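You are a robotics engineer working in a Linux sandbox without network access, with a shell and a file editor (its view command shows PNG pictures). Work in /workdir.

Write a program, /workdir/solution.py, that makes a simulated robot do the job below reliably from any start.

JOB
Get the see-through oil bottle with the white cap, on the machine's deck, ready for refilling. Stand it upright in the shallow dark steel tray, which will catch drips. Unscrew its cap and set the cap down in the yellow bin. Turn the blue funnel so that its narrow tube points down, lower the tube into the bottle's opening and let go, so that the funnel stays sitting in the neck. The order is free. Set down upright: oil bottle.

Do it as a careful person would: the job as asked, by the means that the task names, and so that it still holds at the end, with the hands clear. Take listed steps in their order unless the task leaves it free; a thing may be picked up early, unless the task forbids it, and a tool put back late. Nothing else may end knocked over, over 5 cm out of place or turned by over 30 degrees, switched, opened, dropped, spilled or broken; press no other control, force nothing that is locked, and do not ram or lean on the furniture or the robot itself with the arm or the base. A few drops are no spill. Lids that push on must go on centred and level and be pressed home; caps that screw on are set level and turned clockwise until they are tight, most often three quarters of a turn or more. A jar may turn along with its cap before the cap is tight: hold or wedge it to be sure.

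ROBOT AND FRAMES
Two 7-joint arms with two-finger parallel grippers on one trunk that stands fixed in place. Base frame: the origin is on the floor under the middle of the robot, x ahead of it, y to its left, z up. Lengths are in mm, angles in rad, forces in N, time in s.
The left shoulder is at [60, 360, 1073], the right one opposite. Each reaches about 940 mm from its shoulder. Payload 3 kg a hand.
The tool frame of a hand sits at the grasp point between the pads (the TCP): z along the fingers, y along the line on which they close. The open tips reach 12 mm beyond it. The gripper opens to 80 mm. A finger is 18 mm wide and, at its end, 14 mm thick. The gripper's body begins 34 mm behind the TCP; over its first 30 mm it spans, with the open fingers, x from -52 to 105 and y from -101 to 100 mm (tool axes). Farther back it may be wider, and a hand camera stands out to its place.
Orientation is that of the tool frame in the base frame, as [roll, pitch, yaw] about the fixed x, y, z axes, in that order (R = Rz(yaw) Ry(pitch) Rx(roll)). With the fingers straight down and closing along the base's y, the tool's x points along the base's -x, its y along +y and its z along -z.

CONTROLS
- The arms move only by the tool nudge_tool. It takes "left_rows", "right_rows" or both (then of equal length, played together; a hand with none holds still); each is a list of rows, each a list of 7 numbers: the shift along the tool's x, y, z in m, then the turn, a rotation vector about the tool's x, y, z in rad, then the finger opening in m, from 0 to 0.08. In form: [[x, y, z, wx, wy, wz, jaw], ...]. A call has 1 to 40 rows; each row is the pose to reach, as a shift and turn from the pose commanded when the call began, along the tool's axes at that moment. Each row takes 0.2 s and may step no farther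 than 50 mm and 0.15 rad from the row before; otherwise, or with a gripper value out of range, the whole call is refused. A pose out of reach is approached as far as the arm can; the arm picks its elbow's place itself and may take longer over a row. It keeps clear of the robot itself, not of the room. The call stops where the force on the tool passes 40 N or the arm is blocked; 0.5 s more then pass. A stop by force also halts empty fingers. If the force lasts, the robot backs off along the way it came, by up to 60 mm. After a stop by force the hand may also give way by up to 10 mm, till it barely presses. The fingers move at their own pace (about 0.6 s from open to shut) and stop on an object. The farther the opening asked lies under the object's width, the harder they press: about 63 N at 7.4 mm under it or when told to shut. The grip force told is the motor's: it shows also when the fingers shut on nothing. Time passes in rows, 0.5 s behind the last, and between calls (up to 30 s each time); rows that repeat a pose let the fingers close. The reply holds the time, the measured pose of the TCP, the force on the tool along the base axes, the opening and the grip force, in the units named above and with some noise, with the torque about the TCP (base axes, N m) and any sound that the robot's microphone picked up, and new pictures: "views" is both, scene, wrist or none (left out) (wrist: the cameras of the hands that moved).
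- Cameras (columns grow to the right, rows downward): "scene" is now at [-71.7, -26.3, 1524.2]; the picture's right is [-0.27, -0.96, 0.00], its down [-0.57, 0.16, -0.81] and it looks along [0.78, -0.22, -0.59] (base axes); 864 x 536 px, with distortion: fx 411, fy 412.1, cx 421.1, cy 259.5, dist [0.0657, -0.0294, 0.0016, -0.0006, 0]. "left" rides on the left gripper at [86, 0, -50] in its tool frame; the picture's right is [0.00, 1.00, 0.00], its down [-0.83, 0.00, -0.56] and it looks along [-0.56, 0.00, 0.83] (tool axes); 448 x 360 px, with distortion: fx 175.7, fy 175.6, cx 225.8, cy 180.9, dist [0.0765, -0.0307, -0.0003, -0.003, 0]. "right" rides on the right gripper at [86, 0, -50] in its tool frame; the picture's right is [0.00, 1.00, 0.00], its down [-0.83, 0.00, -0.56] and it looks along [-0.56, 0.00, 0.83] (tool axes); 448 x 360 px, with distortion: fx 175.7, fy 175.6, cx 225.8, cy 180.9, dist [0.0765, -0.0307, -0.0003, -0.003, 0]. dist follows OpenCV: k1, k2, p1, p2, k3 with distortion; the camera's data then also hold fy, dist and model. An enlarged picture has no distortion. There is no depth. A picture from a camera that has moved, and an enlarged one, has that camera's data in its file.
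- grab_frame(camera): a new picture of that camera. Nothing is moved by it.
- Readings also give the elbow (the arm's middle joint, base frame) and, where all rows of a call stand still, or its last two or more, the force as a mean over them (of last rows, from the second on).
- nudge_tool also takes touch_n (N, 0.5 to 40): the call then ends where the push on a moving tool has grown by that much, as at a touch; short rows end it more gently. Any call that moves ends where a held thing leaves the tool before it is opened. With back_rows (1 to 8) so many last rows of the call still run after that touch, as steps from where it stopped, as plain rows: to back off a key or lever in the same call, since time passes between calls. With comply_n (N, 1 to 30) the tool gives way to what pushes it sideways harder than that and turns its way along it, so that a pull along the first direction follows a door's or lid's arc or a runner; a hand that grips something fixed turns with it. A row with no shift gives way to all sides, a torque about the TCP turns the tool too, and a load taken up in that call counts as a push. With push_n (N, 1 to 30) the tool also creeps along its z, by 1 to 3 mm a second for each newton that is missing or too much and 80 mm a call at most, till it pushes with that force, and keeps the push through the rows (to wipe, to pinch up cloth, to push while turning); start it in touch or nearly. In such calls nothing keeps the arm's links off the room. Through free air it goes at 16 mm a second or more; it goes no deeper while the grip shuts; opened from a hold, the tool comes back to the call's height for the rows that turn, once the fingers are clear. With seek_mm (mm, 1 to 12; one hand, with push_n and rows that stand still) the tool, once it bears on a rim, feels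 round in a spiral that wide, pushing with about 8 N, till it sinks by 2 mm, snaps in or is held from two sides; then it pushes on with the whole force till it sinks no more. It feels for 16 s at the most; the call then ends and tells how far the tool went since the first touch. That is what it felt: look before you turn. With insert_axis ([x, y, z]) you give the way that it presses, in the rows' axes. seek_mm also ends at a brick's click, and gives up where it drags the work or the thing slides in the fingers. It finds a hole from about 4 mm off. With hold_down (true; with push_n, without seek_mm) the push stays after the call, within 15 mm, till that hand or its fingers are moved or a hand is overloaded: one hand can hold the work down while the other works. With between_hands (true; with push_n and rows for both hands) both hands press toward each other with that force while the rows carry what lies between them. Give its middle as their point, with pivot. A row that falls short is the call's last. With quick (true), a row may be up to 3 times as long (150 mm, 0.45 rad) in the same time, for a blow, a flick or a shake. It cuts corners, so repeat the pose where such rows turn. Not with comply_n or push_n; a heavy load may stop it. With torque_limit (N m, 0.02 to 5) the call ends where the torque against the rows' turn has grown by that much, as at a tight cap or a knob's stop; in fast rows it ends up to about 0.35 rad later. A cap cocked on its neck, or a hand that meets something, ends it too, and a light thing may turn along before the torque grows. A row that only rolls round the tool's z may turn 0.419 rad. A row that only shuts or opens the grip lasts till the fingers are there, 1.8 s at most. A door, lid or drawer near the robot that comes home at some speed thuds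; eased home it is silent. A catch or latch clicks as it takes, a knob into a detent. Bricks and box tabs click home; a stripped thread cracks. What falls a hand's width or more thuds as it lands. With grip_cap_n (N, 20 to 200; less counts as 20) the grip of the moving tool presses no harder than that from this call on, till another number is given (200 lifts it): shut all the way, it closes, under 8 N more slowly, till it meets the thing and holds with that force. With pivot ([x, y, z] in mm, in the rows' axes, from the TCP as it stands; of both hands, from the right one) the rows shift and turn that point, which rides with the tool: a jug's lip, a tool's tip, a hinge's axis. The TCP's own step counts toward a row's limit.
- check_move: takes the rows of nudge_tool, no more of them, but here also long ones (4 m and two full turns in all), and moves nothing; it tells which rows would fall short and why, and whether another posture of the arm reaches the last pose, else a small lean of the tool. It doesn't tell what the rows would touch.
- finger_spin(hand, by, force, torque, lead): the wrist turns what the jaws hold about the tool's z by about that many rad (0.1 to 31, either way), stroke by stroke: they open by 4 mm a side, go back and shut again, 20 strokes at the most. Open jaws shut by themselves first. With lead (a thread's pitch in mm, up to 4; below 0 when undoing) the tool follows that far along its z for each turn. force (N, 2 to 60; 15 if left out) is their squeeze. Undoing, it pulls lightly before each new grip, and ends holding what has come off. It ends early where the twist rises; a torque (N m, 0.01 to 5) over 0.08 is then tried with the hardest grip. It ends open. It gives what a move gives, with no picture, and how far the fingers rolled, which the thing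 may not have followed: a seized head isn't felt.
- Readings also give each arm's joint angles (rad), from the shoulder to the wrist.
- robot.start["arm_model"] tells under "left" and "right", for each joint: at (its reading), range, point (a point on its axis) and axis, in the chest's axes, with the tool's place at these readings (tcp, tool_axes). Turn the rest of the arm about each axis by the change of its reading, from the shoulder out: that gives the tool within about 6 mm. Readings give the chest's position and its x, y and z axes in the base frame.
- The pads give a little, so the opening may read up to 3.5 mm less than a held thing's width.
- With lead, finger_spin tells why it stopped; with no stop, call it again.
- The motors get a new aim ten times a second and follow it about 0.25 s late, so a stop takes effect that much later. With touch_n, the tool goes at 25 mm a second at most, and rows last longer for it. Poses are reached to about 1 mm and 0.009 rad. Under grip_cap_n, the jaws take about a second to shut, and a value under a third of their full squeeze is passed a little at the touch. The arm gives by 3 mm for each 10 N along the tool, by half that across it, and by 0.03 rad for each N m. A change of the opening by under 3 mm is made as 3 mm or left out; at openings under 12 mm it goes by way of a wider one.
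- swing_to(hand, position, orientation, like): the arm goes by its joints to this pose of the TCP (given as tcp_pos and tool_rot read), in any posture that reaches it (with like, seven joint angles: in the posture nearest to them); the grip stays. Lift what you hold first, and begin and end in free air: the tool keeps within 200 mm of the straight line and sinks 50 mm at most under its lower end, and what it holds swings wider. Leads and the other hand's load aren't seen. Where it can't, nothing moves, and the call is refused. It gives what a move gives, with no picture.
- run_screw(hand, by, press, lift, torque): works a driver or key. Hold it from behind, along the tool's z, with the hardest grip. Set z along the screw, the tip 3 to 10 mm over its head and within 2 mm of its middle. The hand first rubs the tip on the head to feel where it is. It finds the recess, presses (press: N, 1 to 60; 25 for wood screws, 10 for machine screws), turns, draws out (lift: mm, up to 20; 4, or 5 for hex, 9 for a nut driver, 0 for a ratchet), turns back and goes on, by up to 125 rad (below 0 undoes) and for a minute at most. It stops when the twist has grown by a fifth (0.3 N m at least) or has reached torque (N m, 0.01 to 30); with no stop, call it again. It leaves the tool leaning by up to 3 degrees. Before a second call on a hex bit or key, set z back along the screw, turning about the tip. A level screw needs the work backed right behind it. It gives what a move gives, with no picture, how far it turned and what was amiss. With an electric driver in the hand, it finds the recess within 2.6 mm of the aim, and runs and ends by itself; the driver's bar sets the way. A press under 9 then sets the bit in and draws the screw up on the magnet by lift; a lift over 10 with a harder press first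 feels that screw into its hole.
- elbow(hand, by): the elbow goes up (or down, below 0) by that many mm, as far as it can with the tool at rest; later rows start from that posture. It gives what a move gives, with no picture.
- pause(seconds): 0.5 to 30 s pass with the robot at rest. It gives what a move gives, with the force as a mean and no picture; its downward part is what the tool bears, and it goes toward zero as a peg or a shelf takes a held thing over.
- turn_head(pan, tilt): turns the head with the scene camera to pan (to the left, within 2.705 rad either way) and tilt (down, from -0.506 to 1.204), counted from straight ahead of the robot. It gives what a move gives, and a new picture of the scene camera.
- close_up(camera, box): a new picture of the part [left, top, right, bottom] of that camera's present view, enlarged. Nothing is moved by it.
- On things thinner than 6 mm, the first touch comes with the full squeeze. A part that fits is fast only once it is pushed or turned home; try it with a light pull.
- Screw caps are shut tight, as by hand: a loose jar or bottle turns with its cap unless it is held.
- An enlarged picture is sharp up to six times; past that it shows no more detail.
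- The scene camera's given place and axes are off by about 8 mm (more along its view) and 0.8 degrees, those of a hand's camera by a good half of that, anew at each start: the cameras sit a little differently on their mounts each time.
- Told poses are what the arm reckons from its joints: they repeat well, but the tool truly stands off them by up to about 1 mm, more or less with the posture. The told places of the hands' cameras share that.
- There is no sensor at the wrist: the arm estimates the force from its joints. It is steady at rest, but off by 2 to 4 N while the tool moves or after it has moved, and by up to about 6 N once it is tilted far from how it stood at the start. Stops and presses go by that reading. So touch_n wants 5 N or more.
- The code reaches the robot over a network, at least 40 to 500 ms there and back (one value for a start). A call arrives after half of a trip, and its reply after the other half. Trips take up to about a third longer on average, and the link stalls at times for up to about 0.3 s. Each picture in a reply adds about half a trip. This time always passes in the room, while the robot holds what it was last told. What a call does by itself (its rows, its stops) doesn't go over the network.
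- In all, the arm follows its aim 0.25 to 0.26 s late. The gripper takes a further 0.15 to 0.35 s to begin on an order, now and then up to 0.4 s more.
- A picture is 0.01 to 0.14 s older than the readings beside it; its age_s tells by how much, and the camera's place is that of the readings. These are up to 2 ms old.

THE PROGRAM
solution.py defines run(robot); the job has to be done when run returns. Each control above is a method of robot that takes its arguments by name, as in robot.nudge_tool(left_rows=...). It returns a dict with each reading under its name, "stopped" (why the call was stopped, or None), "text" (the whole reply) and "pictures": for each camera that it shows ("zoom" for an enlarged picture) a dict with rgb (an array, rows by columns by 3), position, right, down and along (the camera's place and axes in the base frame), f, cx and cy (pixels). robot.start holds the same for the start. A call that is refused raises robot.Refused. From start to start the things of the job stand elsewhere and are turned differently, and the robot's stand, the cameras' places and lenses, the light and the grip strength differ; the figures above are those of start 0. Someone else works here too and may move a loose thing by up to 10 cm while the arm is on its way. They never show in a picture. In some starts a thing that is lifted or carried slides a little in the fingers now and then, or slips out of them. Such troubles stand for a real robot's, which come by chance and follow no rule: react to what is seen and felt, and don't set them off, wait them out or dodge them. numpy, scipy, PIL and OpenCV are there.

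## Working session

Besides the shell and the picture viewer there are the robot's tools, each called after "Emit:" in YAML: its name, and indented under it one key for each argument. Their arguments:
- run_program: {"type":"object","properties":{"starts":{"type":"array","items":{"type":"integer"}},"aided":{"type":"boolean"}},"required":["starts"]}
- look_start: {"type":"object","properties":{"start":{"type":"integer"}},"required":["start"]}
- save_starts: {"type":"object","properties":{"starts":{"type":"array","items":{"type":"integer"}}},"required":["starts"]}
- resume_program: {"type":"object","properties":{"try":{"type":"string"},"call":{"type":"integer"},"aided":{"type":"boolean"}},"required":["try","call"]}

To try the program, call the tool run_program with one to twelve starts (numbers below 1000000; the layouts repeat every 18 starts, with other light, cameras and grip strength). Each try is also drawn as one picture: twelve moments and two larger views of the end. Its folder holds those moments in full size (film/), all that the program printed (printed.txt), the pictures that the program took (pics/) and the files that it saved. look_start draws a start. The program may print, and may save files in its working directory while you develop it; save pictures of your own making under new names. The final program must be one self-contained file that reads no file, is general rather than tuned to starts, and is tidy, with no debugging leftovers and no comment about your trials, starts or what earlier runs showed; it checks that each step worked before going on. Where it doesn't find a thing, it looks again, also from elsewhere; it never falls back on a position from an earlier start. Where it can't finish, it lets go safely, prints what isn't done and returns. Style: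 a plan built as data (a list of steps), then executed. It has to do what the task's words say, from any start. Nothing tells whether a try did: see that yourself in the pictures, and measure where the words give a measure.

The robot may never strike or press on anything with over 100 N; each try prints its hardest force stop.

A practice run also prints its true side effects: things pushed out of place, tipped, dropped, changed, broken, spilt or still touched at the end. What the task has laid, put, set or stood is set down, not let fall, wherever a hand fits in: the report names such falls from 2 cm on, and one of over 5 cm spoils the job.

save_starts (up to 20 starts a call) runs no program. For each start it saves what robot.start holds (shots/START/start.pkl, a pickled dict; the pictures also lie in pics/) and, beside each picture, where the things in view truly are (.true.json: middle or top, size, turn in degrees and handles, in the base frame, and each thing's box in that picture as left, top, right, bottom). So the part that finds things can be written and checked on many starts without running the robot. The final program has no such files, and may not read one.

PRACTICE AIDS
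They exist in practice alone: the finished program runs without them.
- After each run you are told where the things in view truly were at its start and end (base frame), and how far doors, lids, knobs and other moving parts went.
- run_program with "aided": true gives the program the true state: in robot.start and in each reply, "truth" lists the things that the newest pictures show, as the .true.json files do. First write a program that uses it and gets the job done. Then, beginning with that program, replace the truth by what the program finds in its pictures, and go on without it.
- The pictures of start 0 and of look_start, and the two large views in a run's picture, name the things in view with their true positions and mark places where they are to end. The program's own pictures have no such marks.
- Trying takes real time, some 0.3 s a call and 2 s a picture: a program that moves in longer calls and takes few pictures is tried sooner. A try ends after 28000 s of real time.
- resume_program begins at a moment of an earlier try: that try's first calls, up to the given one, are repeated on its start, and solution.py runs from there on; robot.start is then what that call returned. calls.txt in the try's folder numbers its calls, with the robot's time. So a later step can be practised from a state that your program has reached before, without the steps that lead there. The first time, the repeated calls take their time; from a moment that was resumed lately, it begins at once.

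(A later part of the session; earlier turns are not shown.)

Emit:
run_program:
  starts: [200,201,202,203,204,205,206,207,208,209,210,211]
  aided: true

```text
start 200: the program ran to its end; ended at 295 s after 140 calls; force stops 0; side effects: none; picture: runs/027_start200/film.png
truly, at the start (base frame, mm): lube oil bottle middle [939.0, -290.0, 959.0], turned -178.0 degrees; purge tray middle [822.0, 140.0, 880.0], turned 82.0 degrees; yellow regrind bin middle [835.0, -487.0, 910.0], turned -174.0 degrees; funnel middle [762.0, -88.0, 922.0], turned -30.0 degrees; oil bottle top [939.0, -290.0, 864.0], turned -178.0 degrees
truly, at the end (base frame, mm): lube oil bottle middle [750.0, 106.0, 963.0], turned -145.0 degrees; purge tray middle [822.0, 140.0, 880.0], turned 82.0 degrees; yellow regrind bin middle [835.0, -487.0, 910.0], turned -174.0 degrees; funnel middle [754.0, 115.0, 1070.0], turned 69.0 degrees; oil bottle top [750.0, 106.0, 868.0], turned -145.0 degrees
truly, parts that move: injection unit slides from 0 (shut) to 240 (open) mm: 0 at the start, 0 to 0 on the way, 0 at the end
Done.

start 201: the program ran to its end; ended at 1217 s after 384 calls; force stops 1, the hardest at 60 N; side effects: regrind bin was pushed out of place; picture: runs/027_start201/film.png
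truly, at the start (base frame, mm): lube oil bottle middle [889.0, -321.0, 959.0], turned -75.0 degrees; purge tray middle [838.0, 87.0, 880.0], turned -85.0 degrees; yellow regrind bin middle [727.0, -504.0, 910.0], turned -37.0 degrees; funnel middle [760.0, -120.0, 922.0], turned -90.0 degrees; oil bottle top [889.0, -321.0, 864.0], turned -75.0 degrees; lube oil bottle cap middle [889.0, -321.0, 1053.0], turned -75.0 degrees
truly, at the end (base frame, mm): lube oil bottle middle [697.0, -241.0, 959.0], turned -130.0 degrees; purge tray middle [838.0, 87.0, 880.0], turned -85.0 degrees; yellow regrind bin middle [920.0, -629.0, 910.0], turned 0.0 degrees; funnel middle [765.0, -78.0, 893.0], turned 85.0 degrees; oil bottle top [697.0, -241.0, 864.0], turned -130.0 degrees; lube oil bottle cap middle [697.0, -241.0, 1054.0], turned -109.0 degrees; work gloves middle [768.0, 398.0, 873.0], turned -85.0 degrees
truly, parts that move: injection unit slides from 0 (shut) to 240 (open) mm: 0 at the start, 0 to 0 on the way, 0 at the end; right locker door turns from 0 (shut) to 110 (open) degrees: 0 at the start, 0 to 0 on the way, 0 at the end
While trying to unscrew the cap: the right hand stopped: stopped in row 2 (right hand): the force on the tool passed its limit at 60 N (the readings are from after the stop); the commanded pose is now the measured one.
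While trying to set the cap down in the bin: the cap has caught on something.
While trying to set the cap down in the bin: the cap has slipped out of the right hand.
While trying to set the cap down in the bin: cannot find the cap.
While trying to set the cap down in the bin: cannot find the cap.
While trying to set the cap down in the bin: cannot find the cap.
While trying to seat the funnel in the neck: the bottle and the funnel are not both to be seen.
While trying to stand the bottle in the tray: the right hand finds no clear way.
While trying to stand the bottle in the tray: the right hand finds no clear way.
While trying to stand the bottle in the tray: the right hand finds no clear way.
While trying to stand the bottle in the tray: the right hand finds no clear way.
While trying to turn the funnel over: the right hand has no room to grip the funnel.
While trying to seat the funnel in the neck: the funnel has caught on something.
While trying to seat the funnel in the neck: the funnel has caught on something.
While trying to seat the funnel in the neck: the funnel has caught on something.
While trying to seat the funnel in the neck: the funnel has caught on something.
Not done: stand the bottle in the tray; set the cap down in the bin; turn the funnel over; seat the funnel in the neck.

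start 202: the program ran to its end; ended at 321 s after 133 calls; force stops 0; side effects: none; picture: runs/027_start202/film.png
truly, at the start (base frame, mm): lube oil bottle middle [749.0, -203.0, 959.0], turned -124.0 degrees; purge tray middle [792.0, 147.0, 880.0], turned 85.0 degrees; yellow regrind bin middle [878.0, -424.0, 910.0], turned -161.0 degrees; funnel middle [810.0, -70.0, 922.0], turned -90.0 degrees; oil bottle top [749.0, -203.0, 864.0], turned -124.0 degrees; lube oil bottle cap middle [749.0, -203.0, 1053.0], turned -124.0 degrees
truly, at the end (base frame, mm): lube oil bottle middle [740.0, 130.0, 963.0], turned -101.0 degrees; purge tray middle [792.0, 147.0, 880.0], turned 85.0 degrees; yellow regrind bin middle [878.0, -424.0, 910.0], turned -161.0 degrees; funnel middle [740.0, 140.0, 1070.0], turned 89.0 degrees; oil bottle top [740.0, 130.0, 868.0], turned -101.0 degrees
truly, parts that move: injection unit slides from 0 (shut) to 240 (open) mm: 0 at the start, 0 to 0 on the way, 0 at the end
Done.

start 203: the program ran to its end; ended at 329 s after 138 calls; force stops 0; side effects: none; picture: runs/027_start203/film.png
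truly, at the start (base frame, mm): lube oil bottle middle [793.0, -277.0, 959.0], turned -95.0 degrees; purge tray middle [840.0, 150.0, 880.0], turned 0.0 degrees; yellow regrind bin middle [804.0, -458.0, 910.0], turned 116.0 degrees; funnel middle [945.0, -158.0, 922.0], turned -136.0 degrees; oil bottle top [793.0, -277.0, 864.0], turned -95.0 degrees; lube oil bottle cap middle [793.0, -277.0, 1053.0], turned -95.0 degrees
truly, at the end (base frame, mm): lube oil bottle middle [797.0, 54.0, 963.0], turned -64.0 degrees; purge tray middle [840.0, 150.0, 880.0], turned 0.0 degrees; yellow regrind bin middle [804.0, -458.0, 910.0], turned 116.0 degrees; funnel middle [787.0, 55.0, 1070.0], turned 179.0 degrees; oil bottle top [797.0, 54.0, 868.0], turned -64.0 degrees
truly, parts that move: injection unit slides from 0 (shut) to 240 (open) mm: 0 at the start, 0 to 0 on the way, 0 at the end
Done.

start 204: the program ran to its end; ended at 286 s after 131 calls; force stops 0; side effects: none; picture: runs/027_start204/film.png
truly, at the start (base frame, mm): lube oil bottle middle [767.0, -259.0, 959.0], turned 117.0 degrees; purge tray middle [836.0, 69.0, 880.0], turned -117.0 degrees; yellow regrind bin middle [893.0, -429.0, 910.0], turned -83.0 degrees; funnel middle [933.0, -173.0, 922.0], turned 4.0 degrees; oil bottle top [767.0, -259.0, 864.0], turned 117.0 degrees; lube oil bottle cap middle [767.0, -259.0, 1053.0], turned 117.0 degrees
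truly, at the end (base frame, mm): lube oil bottle middle [790.0, 39.0, 963.0], turned 129.0 degrees; purge tray middle [836.0, 69.0, 880.0], turned -117.0 degrees; yellow regrind bin middle [893.0, -429.0, 910.0], turned -83.0 degrees; funnel middle [797.0, 45.0, 1070.0], turned 39.0 degrees; oil bottle top [790.0, 39.0, 868.0], turned 129.0 degrees
truly, parts that move: injection unit slides from 0 (shut) to 240 (open) mm: 0 at the start, 0 to 0 on the way, 0 at the end
Done.

start 205: the program ran to its end; ended at 365 s after 183 calls; force stops 0; side effects: none; picture: runs/027_start205/film.png
truly, at the start (base frame, mm): lube oil bottle middle [675.0, -261.0, 959.0], turned -45.0 degrees; purge tray middle [772.0, 174.0, 880.0], turned -95.0 degrees; yellow regrind bin middle [832.0, -497.0, 910.0], turned 50.0 degrees; funnel middle [900.0, -158.0, 922.0], turned 94.0 degrees; oil bottle top [675.0, -261.0, 864.0], turned -45.0 degrees; lube oil bottle cap middle [675.0, -261.0, 1053.0], turned -45.0 degrees
truly, at the end (base frame, mm): lube oil bottle middle [742.0, 136.0, 963.0], turned -22.0 degrees; purge tray middle [772.0, 174.0, 880.0], turned -95.0 degrees; yellow regrind bin middle [832.0, -497.0, 910.0], turned 50.0 degrees; funnel middle [750.0, 142.0, 1070.0], turned 38.0 degrees; oil bottle top [742.0, 136.0, 868.0], turned -22.0 degrees; work gloves middle [768.0, 448.0, 873.0], turned -85.0 degrees
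truly, parts that move: injection unit slides from 0 (shut) to 240 (open) mm: 0 at the start, 0 to 0 on the way, 0 at the end
While trying to turn the funnel over: the funnel has slipped out of the right hand.
While trying to turn the funnel over: the funnel has slipped out of the right hand.
Done.

start 206: the program ran to its end; ended at 291 s after 133 calls; force stops 0; side effects: none; picture: runs/027_start206/film.png
truly, at the start (base frame, mm): lube oil bottle middle [909.0, -129.0, 959.0], turned -6.0 degrees; purge tray middle [790.0, 150.0, 880.0], turned 0.0 degrees; yellow regrind bin middle [805.0, -499.0, 910.0], turned -74.0 degrees; funnel middle [760.0, -70.0, 922.0], turned -90.0 degrees; oil bottle top [909.0, -129.0, 864.0], turned -6.0 degrees
truly, at the end (base frame, mm): lube oil bottle middle [744.0, 120.0, 963.0], turned 9.0 degrees; purge tray middle [790.0, 150.0, 880.0], turned 0.0 degrees; yellow regrind bin middle [805.0, -499.0, 910.0], turned -74.0 degrees; funnel middle [734.0, 119.0, 1070.0], turned -175.0 degrees; oil bottle top [744.0, 120.0, 868.0], turned 9.0 degrees; work gloves middle [768.0, 448.0, 873.0], turned -85.0 degrees
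truly, parts that move: injection unit slides from 0 (shut) to 240 (open) mm: 0 at the start, 0 to 0 on the way, 0 at the end
Done.

start 207: the program ran to its end; ended at 304 s after 132 calls; force stops 0; side effects: none; picture: runs/027_start207/film.png
truly, at the start (base frame, mm): lube oil bottle middle [692.0, -79.0, 959.0], turned 68.0 degrees; purge tray middle [851.0, 109.0, 880.0], turned -86.0 degrees; yellow regrind bin middle [744.0, -347.0, 910.0], turned -5.0 degrees; funnel middle [877.0, -119.0, 922.0], turned -29.0 degrees; oil bottle top [692.0, -79.0, 864.0], turned 68.0 degrees; lube oil bottle cap middle [692.0, -79.0, 1053.0], turned 68.0 degrees
truly, at the end (base frame, mm): lube oil bottle middle [783.0, 59.0, 963.0], turned 67.0 degrees; purge tray middle [851.0, 109.0, 880.0], turned -86.0 degrees; yellow regrind bin middle [744.0, -347.0, 910.0], turned -5.0 degrees; funnel middle [786.0, 69.0, 1070.0], turned 72.0 degrees; oil bottle top [783.0, 59.0, 868.0], turned 67.0 degrees; work gloves middle [768.0, 448.0, 873.0], turned -85.0 degrees
truly, parts that move: injection unit slides from 0 (shut) to 240 (open) mm: 0 at the start, 0 to 0 on the way, 0 at the end
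Done.

start 208: the program ran to its end; ended at 296 s after 145 calls; force stops 0; side effects: none; picture: runs/027_start208/film.png
truly, at the start (base frame, mm): lube oil bottle middle [900.0, -132.0, 959.0], turned 120.0 degrees; purge tray middle [760.0, 165.0, 880.0], turned -81.0 degrees; yellow regrind bin middle [742.0, -408.0, 910.0], turned 124.0 degrees; funnel middle [760.0, -70.0, 922.0], turned -90.0 degrees; oil bottle top [900.0, -132.0, 864.0], turned 120.0 degrees; lube oil bottle cap middle [900.0, -132.0, 1053.0], turned 120.0 degrees
truly, at the end (base frame, mm): lube oil bottle middle [726.0, 145.0, 963.0], turned 143.0 degrees; purge tray middle [760.0, 165.0, 880.0], turned -81.0 degrees; yellow regrind bin middle [742.0, -408.0, 910.0], turned 124.0 degrees; funnel middle [716.0, 145.0, 1070.0], turned -176.0 degrees; oil bottle top [726.0, 145.0, 868.0], turned 143.0 degrees; work gloves middle [768.0, 448.0, 873.0], turned -85.0 degrees; lube oil bottle cap middle [761.0, -490.0, 872.0], turned 47.0 degrees
truly, parts that move: injection unit slides from 0 (shut) to 240 (open) mm: 0 at the start, 0 to 0 on the way, 0 at the end
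Done.

start 209: the program ran to its end; ended at 301 s after 132 calls; force stops 0; side effects: none; picture: runs/027_start209/film.png
truly, at the start (base frame, mm): lube oil bottle middle [743.0, -326.0, 959.0], turned -16.0 degrees; purge tray middle [790.0, 200.0, 880.0], turned 0.0 degrees; yellow regrind bin middle [760.0, -529.0, 910.0], turned 32.0 degrees; funnel middle [766.0, -135.0, 922.0], turned 118.0 degrees; oil bottle top [743.0, -326.0, 864.0], turned -16.0 degrees; lube oil bottle cap middle [743.0, -326.0, 1053.0], turned -16.0 degrees
truly, at the end (base frame, mm): lube oil bottle middle [744.0, 118.0, 963.0], turned 20.0 degrees; purge tray middle [790.0, 200.0, 880.0], turned 0.0 degrees; yellow regrind bin middle [760.0, -529.0, 910.0], turned 32.0 degrees; funnel middle [748.0, 108.0, 1070.0], turned -71.0 degrees; oil bottle top [744.0, 118.0, 868.0], turned 20.0 degrees; work gloves middle [768.0, 498.0, 873.0], turned -85.0 degrees
Done.

start 210: the program ran to its end; ended at 342 s after 139 calls; force stops 0; side effects: none; picture: runs/027_start210/film.png
truly, at the start (base frame, mm): lube oil bottle middle [948.0, -171.0, 959.0], turned 87.0 degrees; purge tray middle [891.0, 176.0, 880.0], turned -87.0 degrees; yellow regrind bin middle [828.0, -356.0, 910.0], turned 97.0 degrees; funnel middle [810.0, -20.0, 922.0], turned -90.0 degrees; oil bottle top [948.0, -171.0, 864.0], turned 87.0 degrees; lube oil bottle cap middle [948.0, -171.0, 1053.0], turned 87.0 degrees
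truly, at the end (base frame, mm): lube oil bottle middle [791.0, 121.0, 963.0], turned 110.0 degrees; purge tray middle [891.0, 176.0, 880.0], turned -87.0 degrees; yellow regrind bin middle [828.0, -356.0, 910.0], turned 97.0 degrees; funnel middle [781.0, 120.0, 1070.0], turned -175.0 degrees; oil bottle top [791.0, 121.0, 868.0], turned 110.0 degrees
truly, parts that move: injection unit slides from 0 (shut) to 240 (open) mm: 0 at the start, 0 to 0 on the way, 0 at the end
Done.

start 211: the program ran to its end; ended at 293 s after 139 calls; force stops 0; side effects: none; picture: runs/027_start211/film.png
truly, at the start (base frame, mm): lube oil bottle middle [778.0, -368.0, 959.0], turned -9.0 degrees; purge tray middle [840.0, 150.0, 880.0], turned 0.0 degrees; yellow regrind bin middle [941.0, -451.0, 910.0], turned 79.0 degrees; funnel middle [941.0, -236.0, 922.0], turned 39.0 degrees; oil bottle top [778.0, -368.0, 864.0], turned -9.0 degrees; lube oil bottle cap middle [778.0, -368.0, 1053.0], turned -9.0 degrees
truly, at the end (base frame, mm): lube oil bottle middle [795.0, 55.0, 963.0], turned 23.0 degrees; purge tray middle [840.0, 150.0, 880.0], turned 0.0 degrees; yellow regrind bin middle [941.0, -451.0, 910.0], turned 79.0 degrees; funnel middle [805.0, 55.0, 1070.0], turned -5.0 degrees; oil bottle top [795.0, 56.0, 868.0], turned 23.0 degrees
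truly, parts that move: injection unit slides from 0 (shut) to 240 (open) mm: 0 at the start, 0 to 0 on the way, 0 at the end
Done.
```

```bash
cd /workdir && sed -n '/== stand the bottle/,$p' runs/027_start201/log.txt | sed 's/>> stops so far: 1, the hardest at 60 N//' | cut -c1-190 | sed -n '18,175p'
```

```text
      * lube oil bottle [889.0, -322.0, 969.0] -75.0 0
      * lube oil bottle cap [890.0, -322.0, 1063.0] -75.0 0
28 r t86.8 n5 [885.4 -321.6 1114.5] F[-0.2 1.0 -4.2] w32.1/66.5 q[0.03 0.56 0.01 1.48 -0.12 0.32 0.14]
      * lube oil bottle [889.0, -322.0, 1014.0] -75.0 0
      * lube oil bottle cap [889.0, -322.0, 1109.0] -75.0 0
29 r t91.5 n18 [789.8 49.5 1118.7] F[-0.1 -0.5 -4.2] w32.1/66.2 q[0.36 0.6 0.18 1.41 -0.21 0.34 0.12]
      * lube oil bottle [794.0, 51.0, 1018.0] -45.0 0
      * lube oil bottle cap [793.0, 51.0, 1113.0] -45.0 0
   30 see bottle x1 ok q0.88/0.00 n1 [796.1  53.  919.1] tilt 1.7 yaw 30 err [-0.5  0.6  0.1] dtilt 1.7
   31 see tray x1 ok q0.87/0.45 n6 [836.   88.3 860. ] tilt 0.0 yaw 96 err [-2.   1.3  0. ] dtilt 0.0
32 r t94.8 n1 [790.6 53.0 1117.8] F[-0.9 -0.1 -3.7] w32.1/65.7 q[0.38 0.61 0.17 1.37 -0.22 0.4 0.14]
      * lube oil bottle cap [794.0, 55.0, 1112.0] -47.0 2
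33 r t98.9 n16 [790.8 53.0 1064.4] F[-1.1 0.1 -2.7] w32.1/66.0 q[0.39 0.66 0.15 1.43 -0.23 0.3 0.16] >> stopped in row 16 (right hand): the force on the tool changed by as much as was asked;
      * lube oil bottle [792.0, 53.0, 964.0] -46.0 2
      * lube oil bottle cap [794.0, 55.0, 1058.0] -46.0 2
34 r t99.8 n1 [791.4 53.6 1066.1] F[-1.2 0.1 -4.3] w32.1/65.7 q[0.39 0.67 0.15 1.42 -0.23 0.3 0.15]
35 r t101.1 n3 [790.8 52.8 1064.4] F[-0.6 -1.2 -2.2] w32.1/66.0 q[0.38 0.66 0.15 1.43 -0.22 0.29 0.15] >> stopped in row 3 (right hand): the force on the tool changed by as much as was asked
36 r t103.0 n4 [790.7 52.8 1064.4] F[-0.5 -1.5 0.4] w46.2/0.1 q[0.38 0.66 0.15 1.43 -0.22 0.29 0.15]
      * lube oil bottle [790.0, 51.0, 963.0] -46.0 0
      * lube oil bottle cap [790.0, 51.0, 1057.0] -46.0 0
   37 see bottle x1 ok q1.01/0.00 n1 [790.2  52.  864.1] tilt 0.2 yaw 29 err [0.  0.7 0.1] dtilt 0.2
38 r t105.1 n5 [766.7 38.9 1093.1] F[0.5 2.1 -0.4] w46.2/0.0 q[0.36 0.54 0.17 1.56 -0.22 0.28 0.15]
cpu 55.7
== unscrew the cap
39 l t111.2 n22 [760.6 131.1 962.2] F[-0.2 2.7 1.2] w79.8/0.0 q[0.16 0.67 -0.07 1.73 1.91 1.26 0.7]
   40 see bottle x1 ok q1.06/0.00 n1 [791.   51.9 863.8] tilt 0.2 yaw 29 err [ 0.8  0.7 -0.2] dtilt 0.2
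41 l t113.8 n4 [774.4 95.8 957.2] F[-1.5 2.4 0.6] w79.8/0.2 q[0.22 0.73 -0.07 1.65 1.94 1.22 0.73]
42 l t116.1 n8 [788.2 59.8 956.2] F[0.6 3.3 1.1] w79.8/0.1 q[0.25 0.79 -0.05 1.55 1.96 1.16 0.74]
   43 see bottle x1 ok q1.06/0.00 n1 [790.4  52.  863.5] tilt 0.2 yaw 29 err [ 0.3  0.7 -0.5] dtilt 0.2
44 l t118.4 n4 [787.9 59.7 956.4] F[0.1 3.3 1.0] w70.5/65.7 q[0.25 0.79 -0.05 1.55 1.96 1.16 0.74]
   45 see bottle x1 ok q0.82/0.34 n6 [792.3  53.  864.1] tilt 0.2 yaw 29 err [1.1 0.7 0.1] dtilt 0.2
46 r t121.4 n7 [790.6 52.9 1063.8] F[-1.1 -0.9 -0.3] w46.2/0.1 q[0.65 0.67 -0.18 1.4 -0.38 0.36 0.66]
47 r t123.3 n4 [791.0 52.3 1063.6] F[-0.9 -1.5 -0.1] w32.4/65.7 q[0.65 0.67 -0.17 1.4 -0.38 0.36 0.66]
48 r t126.0 n10 [790.7 52.0 1064.6] F[-0.4 1.5 4.1] w32.4/65.9 q[-0.09 0.88 0.83 1.29 -0.1 0.56 -0.75]
49 r t127.4 n3 [791.7 52.1 1069.6] F[-0.5 -0.5 -5.1] w32.4/66.2 q[-0.09 0.88 0.83 1.28 -0.1 0.57 -0.75]
      * lube oil bottle [792.0, 52.0, 968.0] -47.0 0
      * lube oil bottle cap [792.0, 52.0, 1063.0] 8.0 0
50 r t128.7 n3 [792.2 52.5 1079.0] F[0.0 -2.3 -20.2] w32.4/65.2 q[-0.08 0.87 0.82 1.27 -0.1 0.58 -0.74]
      * lube oil bottle [793.0, 52.0, 978.0] -47.0 1
      * lube oil bottle cap [792.0, 53.0, 1073.0] 8.0 1
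51 r t129.8 n2 [787.2 46.4 1095.1] F[-4.6 -4.1 -2.2] w32.4/66.0 q[-0.1 0.83 0.83 1.3 -0.09 0.58 -0.74]  stopped in row 2 (right hand): the force on the tool passed its limit at 60 N (the rea
      * lube oil bottle [791.0, 45.0, 993.0] -49.0 2
      * lube oil bottle cap [787.0, 47.0, 1088.0] 8.0 2
TROUBLE the right hand stopped: stopped in row 2 (right hand): the force on the tool passed its limit at 60 N (the readings are from after the stop); the commanded pose is now the measured o
52 l t131.7 n4 [787.9 54.0 979.0] F[0.9 2.4 3.4] w79.8/0.0 q[0.24 0.76 -0.04 1.55 1.97 1.16 0.74] 
      * lube oil bottle [791.0, 46.0, 990.0] -49.0 2
      * lube oil bottle cap [788.0, 48.0, 1085.0] 8.0 2
53 l t134.5 n9 [762.9 125.0 990.7] F[-1.0 4.3 0.5] w79.8/0.0 q[0.15 0.64 -0.06 1.73 1.91 1.26 0.71] 
54 r t138.2 n14 [709.3 -399.6 1231.9] F[0.4 0.7 -2.8] w32.4/66.0 q[-1.38 0.49 1.4 1.64 0.27 1.11 -1.31] 
      * lube oil bottle [714.0, -401.0, 1130.0] -48.0 3
      * funnel [702.0, -238.0, 922.0] -104.0 0
      * lube oil bottle cap [709.0, -400.0, 1225.0] 8.0 3
55 l t143.4 n22 [559.5 401.1 1249.1] F[-0.8 2.4 0.1] w79.8/0.0 q[0.21 -0.3 -0.25 1.98 -0.07 1.28 -0.03] 
cpu 1.8
== set the cap down in the bin
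56 r t159.3 n23 [784.6 -497.0 1042.9] F[-0.2 0.9 -2.7] w32.4/65.3 q[-0.58 0.43 0.42 1.79 0.03 0.44 1.44] 
      * lube oil bottle [832.0, -426.0, 987.0] 157.0 57
      * lube oil bottle cap [788.0, -492.0, 1039.0] -149.0 57
57 r t160.2 n1 [787.6 -500.8 1033.8] F[0.8 -0.1 -2.4] w32.4/64.7 q[-0.54 0.44 0.37 1.79 0.03 0.41 1.57] 
      * lube oil bottle [844.0, -437.0, 977.0] 149.0 56
      * lube oil bottle cap [791.0, -496.0, 1030.0] -157.0 57
   58 see bin x1 ok q0.80/0.64 n6 [ 726.1 -502.3  860.4] tilt 0.0 yaw 143 err [-0.9  1.7  0.4] dtilt 0.0
59 r t167.6 n2 [790.3 -498.0 1005.2] F[1.0 0.0 -2.9] w32.4/64.8 q[-0.51 0.48 0.35 1.8 0.02 0.35 1.57] 
      * lube oil bottle [849.0, -439.0, 945.0] 148.0 54
      * yellow regrind bin [722.0, -511.0, 910.0] -39.0 0
      * lube oil bottle cap [794.0, -494.0, 1001.0] -154.0 54
60 r t168.9 n25 [789.4 -498.3 1003.3] F[0.6 0.6 -1.0] w32.4/64.6 q[-0.52 0.49 0.36 1.81 0.04 0.34 1.56]  stopped in row 3 (right hand): the force on the tool changed by as much as was asked;
61 r t169.8 n1 [789.8 -498.1 1004.7] F[1.1 0.1 -1.0] w32.4/65.2 q[-0.51 0.48 0.35 1.8 0.03 0.35 1.57] 
62 r t171.2 n25 [790.4 -498.9 1002.8] F[1.5 1.2 -2.5] w32.4/64.3 q[-0.52 0.49 0.36 1.8 0.04 0.34 1.55]  stopped in row 3 (right hand): the force on the tool changed by as much as was asked; 
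63 r t172.1 n1 [790.3 -496.8 1005.5] F[1.2 0.6 -0.6] w32.4/64.1 q[-0.5 0.48 0.34 1.8 0.02 0.35 1.58] 
      * lube oil bottle cap [794.0, -492.0, 1001.0] -153.0 54
TROUBLE the cap has caught on something
64 l t173.6 n4 [559.4 401.1 1249.0] F[-1.6 1.7 -0.3] w79.8/0.1 q[0.2 -0.3 -0.25 1.98 -0.07 1.28 -0.03] 
65 r t176.0 n8 [711.1 -398.3 1228.7] F[0.9 -0.8 -4.6] w32.4/64.8 q[-0.44 -0.01 0.37 1.86 0.1 0.76 1.71] 
      * lube oil bottle [769.0, -341.0, 1166.0] 149.0 52
      * lube oil bottle cap [715.0, -394.0, 1224.0] -152.0 53
66 l t176.9 n1 [559.6 400.1 1250.1] F[-1.3 2.0 -0.4] w79.8/0.1 q[0.21 -0.3 -0.25 1.98 -0.07 1.29 -0.03] 
cpu 16.8
== set the cap down in the bin
67 r t196.4 n24 [670.7 -490.8 1062.1] F[-2.0 1.1 -1.2] w32.4/65.6 q[-0.53 0.56 0.49 1.32 -0.3 1.71 -0.91] 
      * lube oil bottle [604.0, -531.0, 996.0] -52.0 49
      * yellow regrind bin [741.0, -530.0, 910.0] -29.0 0
      * lube oil bottle cap [666.0, -494.0, 1058.0] -2.0 49
68 r t197.8 n4 [663.7 -506.5 1035.0] F[-0.2 0.4 -2.7] w32.4/65.7 q[-0.52 0.7 0.51 1.18 -0.39 1.88 -1.35] 
      * lube oil bottle [605.0, -558.0, 969.0] -29.0 50
      * yellow regrind bin [764.0, -536.0, 910.0] -24.0 0
      * lube oil bottle cap [660.0, -511.0, 1031.0] 36.0 50
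   69 see bin x1 ok q0.85/0.56 n6 [ 763.6 -537.4  860.8] tilt 0.0 yaw 155 err [-0.4 -1.4  0.8] dtilt 0.0
70 r t216.7 n24 [727.8 -521.8 1033.1] F[-2.9 -2.2 5.9] w32.4/66.1 q[-0.3 0.92 0.09 0.71 0.01 1.92 1.28] 
      * lube oil bottle [693.0, -464.0, 955.0] 156.0 40
      * yellow regrind bin [805.0, -555.0, 910.0] -26.0 0
      * lube oil bottle cap [725.0, -517.0, 1028.0] -138.0 40
   71 see bin x1 ok q0.62/0.41 n6 [ 805.7 -554.5  860.1] tilt 0.0 yaw 155 err [-0.3  0.5  0.1] dtilt 0.0
72 r t236.6 n24 [811.6 -564.7 1024.8] F[-22.7 1.7 -3.7] w33.3/65.4 q[-0.59 0.7 0.48 1.31 -0.46 0.97 -1.24] 
      * lube oil bottle [783.0, -641.0, 963.0] -21.0 54
      * yellow regrind bin [920.0, -629.0, 911.0] 0.0 0
      * lube oil bottle cap [811.0, -570.0, 1019.0] -5.0 54
73 r t237.9 n3 [830.0 -568.4 1028.3] F[-0.7 0.7 0.9] w20.7/0.0 q[-0.63 0.7 0.51 1.37 -0.57 0.78 -1.55]  stopped in row 3 (right hand): the held thing left the tool; the commanded pose is now
      * lube oil bottle [737.0, -591.0, 896.0] -33.0 90
      * lube oil bottle cap [789.0, -511.0, 896.0] -33.0 90
TROUBLE the cap has slipped out of the right hand
74 r t239.8 n4 [830.0 -568.6 1028.4] F[-0.7 0.5 0.1] w32.1/0.0 q[-0.63 0.7 0.51 1.37 -0.57 0.78 -1.55] 
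      * lube oil bottle [718.0, -580.0, 896.0] -33.0 90
      * lube oil bottle cap [770.0, -501.0, 896.0] -33.0 90
75 r t241.7 n4 [830.0 -568.6 1028.4] F[-0.6 0.3 0.0] w44.1/0.0 q[-0.63 0.7 0.51 1.37 -0.57 0.78 -1.55] 
76 l t243.2 n4 [559.6 400.3 1250.1] F[-2.2 3.3 -1.1] w79.8/0.0 q[0.2 -0.3 -0.25 1.98 -0.07 1.29 -0.03] 
77 r t246.8 n14 [559.4 -400.8 1249.4] F[0.8 0.8 0.1] w44.1/0.0 q[-0.75 -0.35 0.55 1.97 0.23 1.3 -0.25] 
78 l t247.8 n1 [559.6 400.3 1250.1] F[-2.0 2.3 -0.2] w79.8/0.1 q[0.2 -0.3 -0.25 1.97 -0.07 1.29 -0.03] 
cpu 41.3
== set the cap down in the bin
79 r t251.8 n15 [802.2 -511.2 1010.5] F[-0.9 -1.1 0.2] w44.1/0.0 q[-0.4 0.79 0.53 1.21 -1.0 1.37 -1.29] 
   80 see bin x1 ok q0.95/0.86 n6 [ 919.3 -628.2  860. ] tilt 0.0 yaw -0 err [-0.7  0.8  0. ] dtilt 0.0
   80 see cap x1 NO q0.17/0.00 n1 [ 988.5 -573.4  872. ] tilt 0.0 yaw 0 err [218.5 -72.4 -24. ] dtilt -90.0
81 r t261.5 n12 [877.4 -621.3 1071.4] F[1.2 -1.4 0.6] w44.1/0.1 q[-0.82 0.97 0.89 1.09 -0.88 0.79 -2.84] 
   82 see bin x1 ok q0.72/0.38 n6 [ 919.3 -628.2  860. ] tilt 0.0 yaw -0 err [-0.7  0.8  0. ] dtilt 0.0
   82 see cap x1 NO q0.20/0.17 n5 [ 905.4 -684.5  872. ] tilt 0.0 yaw 0 err [ 135.4 -183.5  -24. ] dtilt -90.0
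   82 see cap x1 NO q0.31/0.28 n5 [ 845.  -689.6  877.3] tilt 90.4 yaw -87 err [  75.  -188.6  -18.7] dtilt 0.4
83 r t272.0 n24 [697.1 -409.2 1243.9] F[-1.3 -0.7 0.3] w44.1/0.1 q[-0.73 0.29 0.79 1.36 -0.21 1.49 -0.07] 
84 r t273.1 n1 [689.6 -400.4 1251.4] F[-1.3 -0.4 1.2] w44.1/0.2 q[-0.71 0.27 0.78 1.35 -0.19 1.52 0.05] 
86 r t275.7 n8 [690.7 -131.0 1250.6] F[0.4 -1.7 -0.2] w44.1/0.1 q[-0.19 0.49 0.83 1.08 -0.4 1.64 0.52] 
88 l t278.4 n8 [689.8 170.0 1249.1] F[-2.7 1.8 0.7] w79.8/0.0 q[0.35 0.32 -0.06 1.2 -0.0 1.55 0.29] 
   89 see cap x3 NO q0.48/0.48 n30 [ 727.1 -635.3  876.6] tilt 89.8 yaw 132 err [ -42.9 -134.3  -19.4] dtilt -0.2
90 r t310.8 n7 [619.7 -329.8 1179.5] F[0.3 1.2 -0.6] w44.1/0.0 q[-0.69 -0.27 0.69 2.12 0.22 0.88 -0.1] 
   91 see cap x3 NO q0.48/0.44 n30 [764.  305.  876.9] tilt 89.2 yaw 0 err [ -6.  806.  -19.1] dtilt -0.8
92 l t343.2 n5 [619.6 299.6 1180.6] F[-1.6 1.5 -0.4] w79.8/0.0 q[0.23 -0.18 -0.15 2.08 0.15 0.92 -0.52] 
   93 see cap x3 NO q0.49/0.36 n30 [ 783.7 -509.   878. ] tilt 86.8 yaw 61 err [ 13.7  -8.  -18. ] dtilt -3.2
TROUBLE cannot find the cap
94 r t375.2 n4 [619.8 -330.0 1179.4] F[1.3 0.0 -0.7] w57.9/0.0 q[-0.69 -0.26 0.69 2.12 0.22 0.88 -0.09] 
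95 l t376.7 n4 [619.6 299.6 1180.7] F[-1.5 1.4 -0.5] w79.8/0.1 q[0.23 -0.18 -0.15 2.08 0.15 0.92 -0.52] 
96 r t378.2 n4 [559.8 -399.2 1249.3] F[-1.1 1.1 0.6] w57.9/0.1 q[-0.71 -0.35 0.52 1.97 0.21 1.3 -0.24] 
97 l t380.7 n5 [561.1 399.8 1250.6] F[-2.7 1.0 0.4] w79.8/0.0 q[0.08 -0.29 -0.14 1.97 -0.03 1.28 -0.05] 
cpu 108.5
== set the cap down in the bin
98 r t388.0 n24 [865.5 -609.5 1019.5] F[0.0 0.1 0.7] w57.9/0.0 q[-0.67 0.83 0.53 1.26 -0.55 0.58 -2.81] 
99 r t389.1 n1 [878.2 -618.6 1009.5] F[2.5 -0.7 1.1] w57.9/0.0 q[-0.66 0.91 0.54 1.18 -0.58 0.59 -2.93] 
   100 see bin x1 ok q0.80/0.46 n6 [ 919.4 -628.6  860.6] tilt 0.0 yaw -0 err [-0.6  0.4  0.6] dtilt 0.0
   100 see cap x1 NO q0.18/0.10 n5 [ 918.3 -683.4  872. ] tilt 0.0 yaw 0 err [ 148.3 -182.4  -24. ] dtilt -90.0
   100 see cap x1 NO q0.30/0.27 n4 [ 909.3 -687.6  877.1] tilt 90.5 yaw -100 err [ 139.3 -186.6  -18.9] dtilt 0.5
101 r t396.0 n2 [878.2 -620.7 1072.4] F[0.4 -0.6 0.0] w57.9/0.1 q[-0.66 0.85 0.57 1.11 -0.54 0.7 -2.97] 
   102 see bin x1 ok q0.74/0.38 n6 [ 919.  -628.7  860.4] tilt 0.0 yaw 0 err [-1.   0.3  0.4] dtilt 0.0
   102 see cap x1 NO q0.20/0.17 n5 [ 908.  -684.5  872. ] tilt 0.0 yaw 0 err [ 138.  -183.5  -24. ] dtilt -90.0
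   102 see cap x1 NO q0.35/0.30 n5 [ 985.4 -689.9  877. ] tilt 90.4 yaw -86 err [ 215.4 -188.9  -19. ] dtilt 0.4
103 r t405.4 n24 [697.0 -407.3 1241.4] F[0.0 -1.0 -0.2] w57.9/0.0 q[-0.36 0.22 0.33 1.38 -0.08 1.46 -0.14] 
104 r t406.3 n1 [690.6 -398.3 1248.8] F[0.0 -0.7 0.0] w57.9/0.0 q[-0.34 0.21 0.33 1.37 -0.07 1.5 -0.02] 
106 r t408.9 n8 [689.8 -129.8 1250.2] F[1.5 0.1 0.9] w57.9/0.1 q[0.01 0.42 0.5 1.1 -0.23 1.61 0.46] 
108 l t411.6 n8 [688.7 169.2 1249.0] F[-0.6 1.5 1.7] w79.8/0.1 q[0.26 0.32 0.06 1.2 -0.04 1.57 0.31] 
   109 see cap x3 NO q0.47/0.46 n30 [ 726.7 -636.2  876.9] tilt 90.9 yaw -39 err [ -43.3 -135.2  -19.1] dtilt 0.9
110 r t444.0 n7 [620.4 -330.7 1179.9] F[-0.2 -1.6 1.5] w57.9/0.1 q[-0.27 -0.21 0.31 2.12 0.06 0.87 0.0] 
   111 see cap x3 NO q0.43/0.39 n30 [ 678.6 -638.8  868. ] tilt 0.0 yaw 0 err [ -91.4 -137.8  -28. ] dtilt -90.0
112 l t476.1 n5 [619.9 300.5 1179.6] F[-0.1 2.3 1.5] w79.8/0.0 q[0.12 -0.18 -0.04 2.09 0.18 0.91 -0.54] 
   113 see cap x3 NO q0.51/0.38 n30 [ 783.1 -508.4  878.4] tilt 92.0 yaw -130 err [ 13.1  -7.4 -17.6] dtilt 2.0
TROUBLE cannot find the cap
114 r t505.1 n4 [620.6 -330.8 1180.1] F[-0.9 -1.5 1.7] w72.0/0.0 q[-0.28 -0.21 0.31 2.12 0.06 0.87 0.01] 
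115 l t506.6 n4 [619.9 300.6 1179.6] F[0.2 1.7 1.2] w79.8/0.1 q[0.12 -0.18 -0.04 2.09 0.18 0.92 -0.54] 
116 r t508.1 n4 [559.4 -400.6 1250.0] F[-0.4 -1.0 0.5] w72.0/0.0 q[-0.31 -0.3 0.19 1.98 0.09 1.29 -0.14] 
117 l t509.9 n5 [559.8 399.9 1251.5] F[-1.6 2.0 0.1] w79.8/0.2 q[-0.02 -0.29 -0.05 1.97 0.0 1.29 -0.07] 
cpu 106.3
== set the cap down in the bin
```

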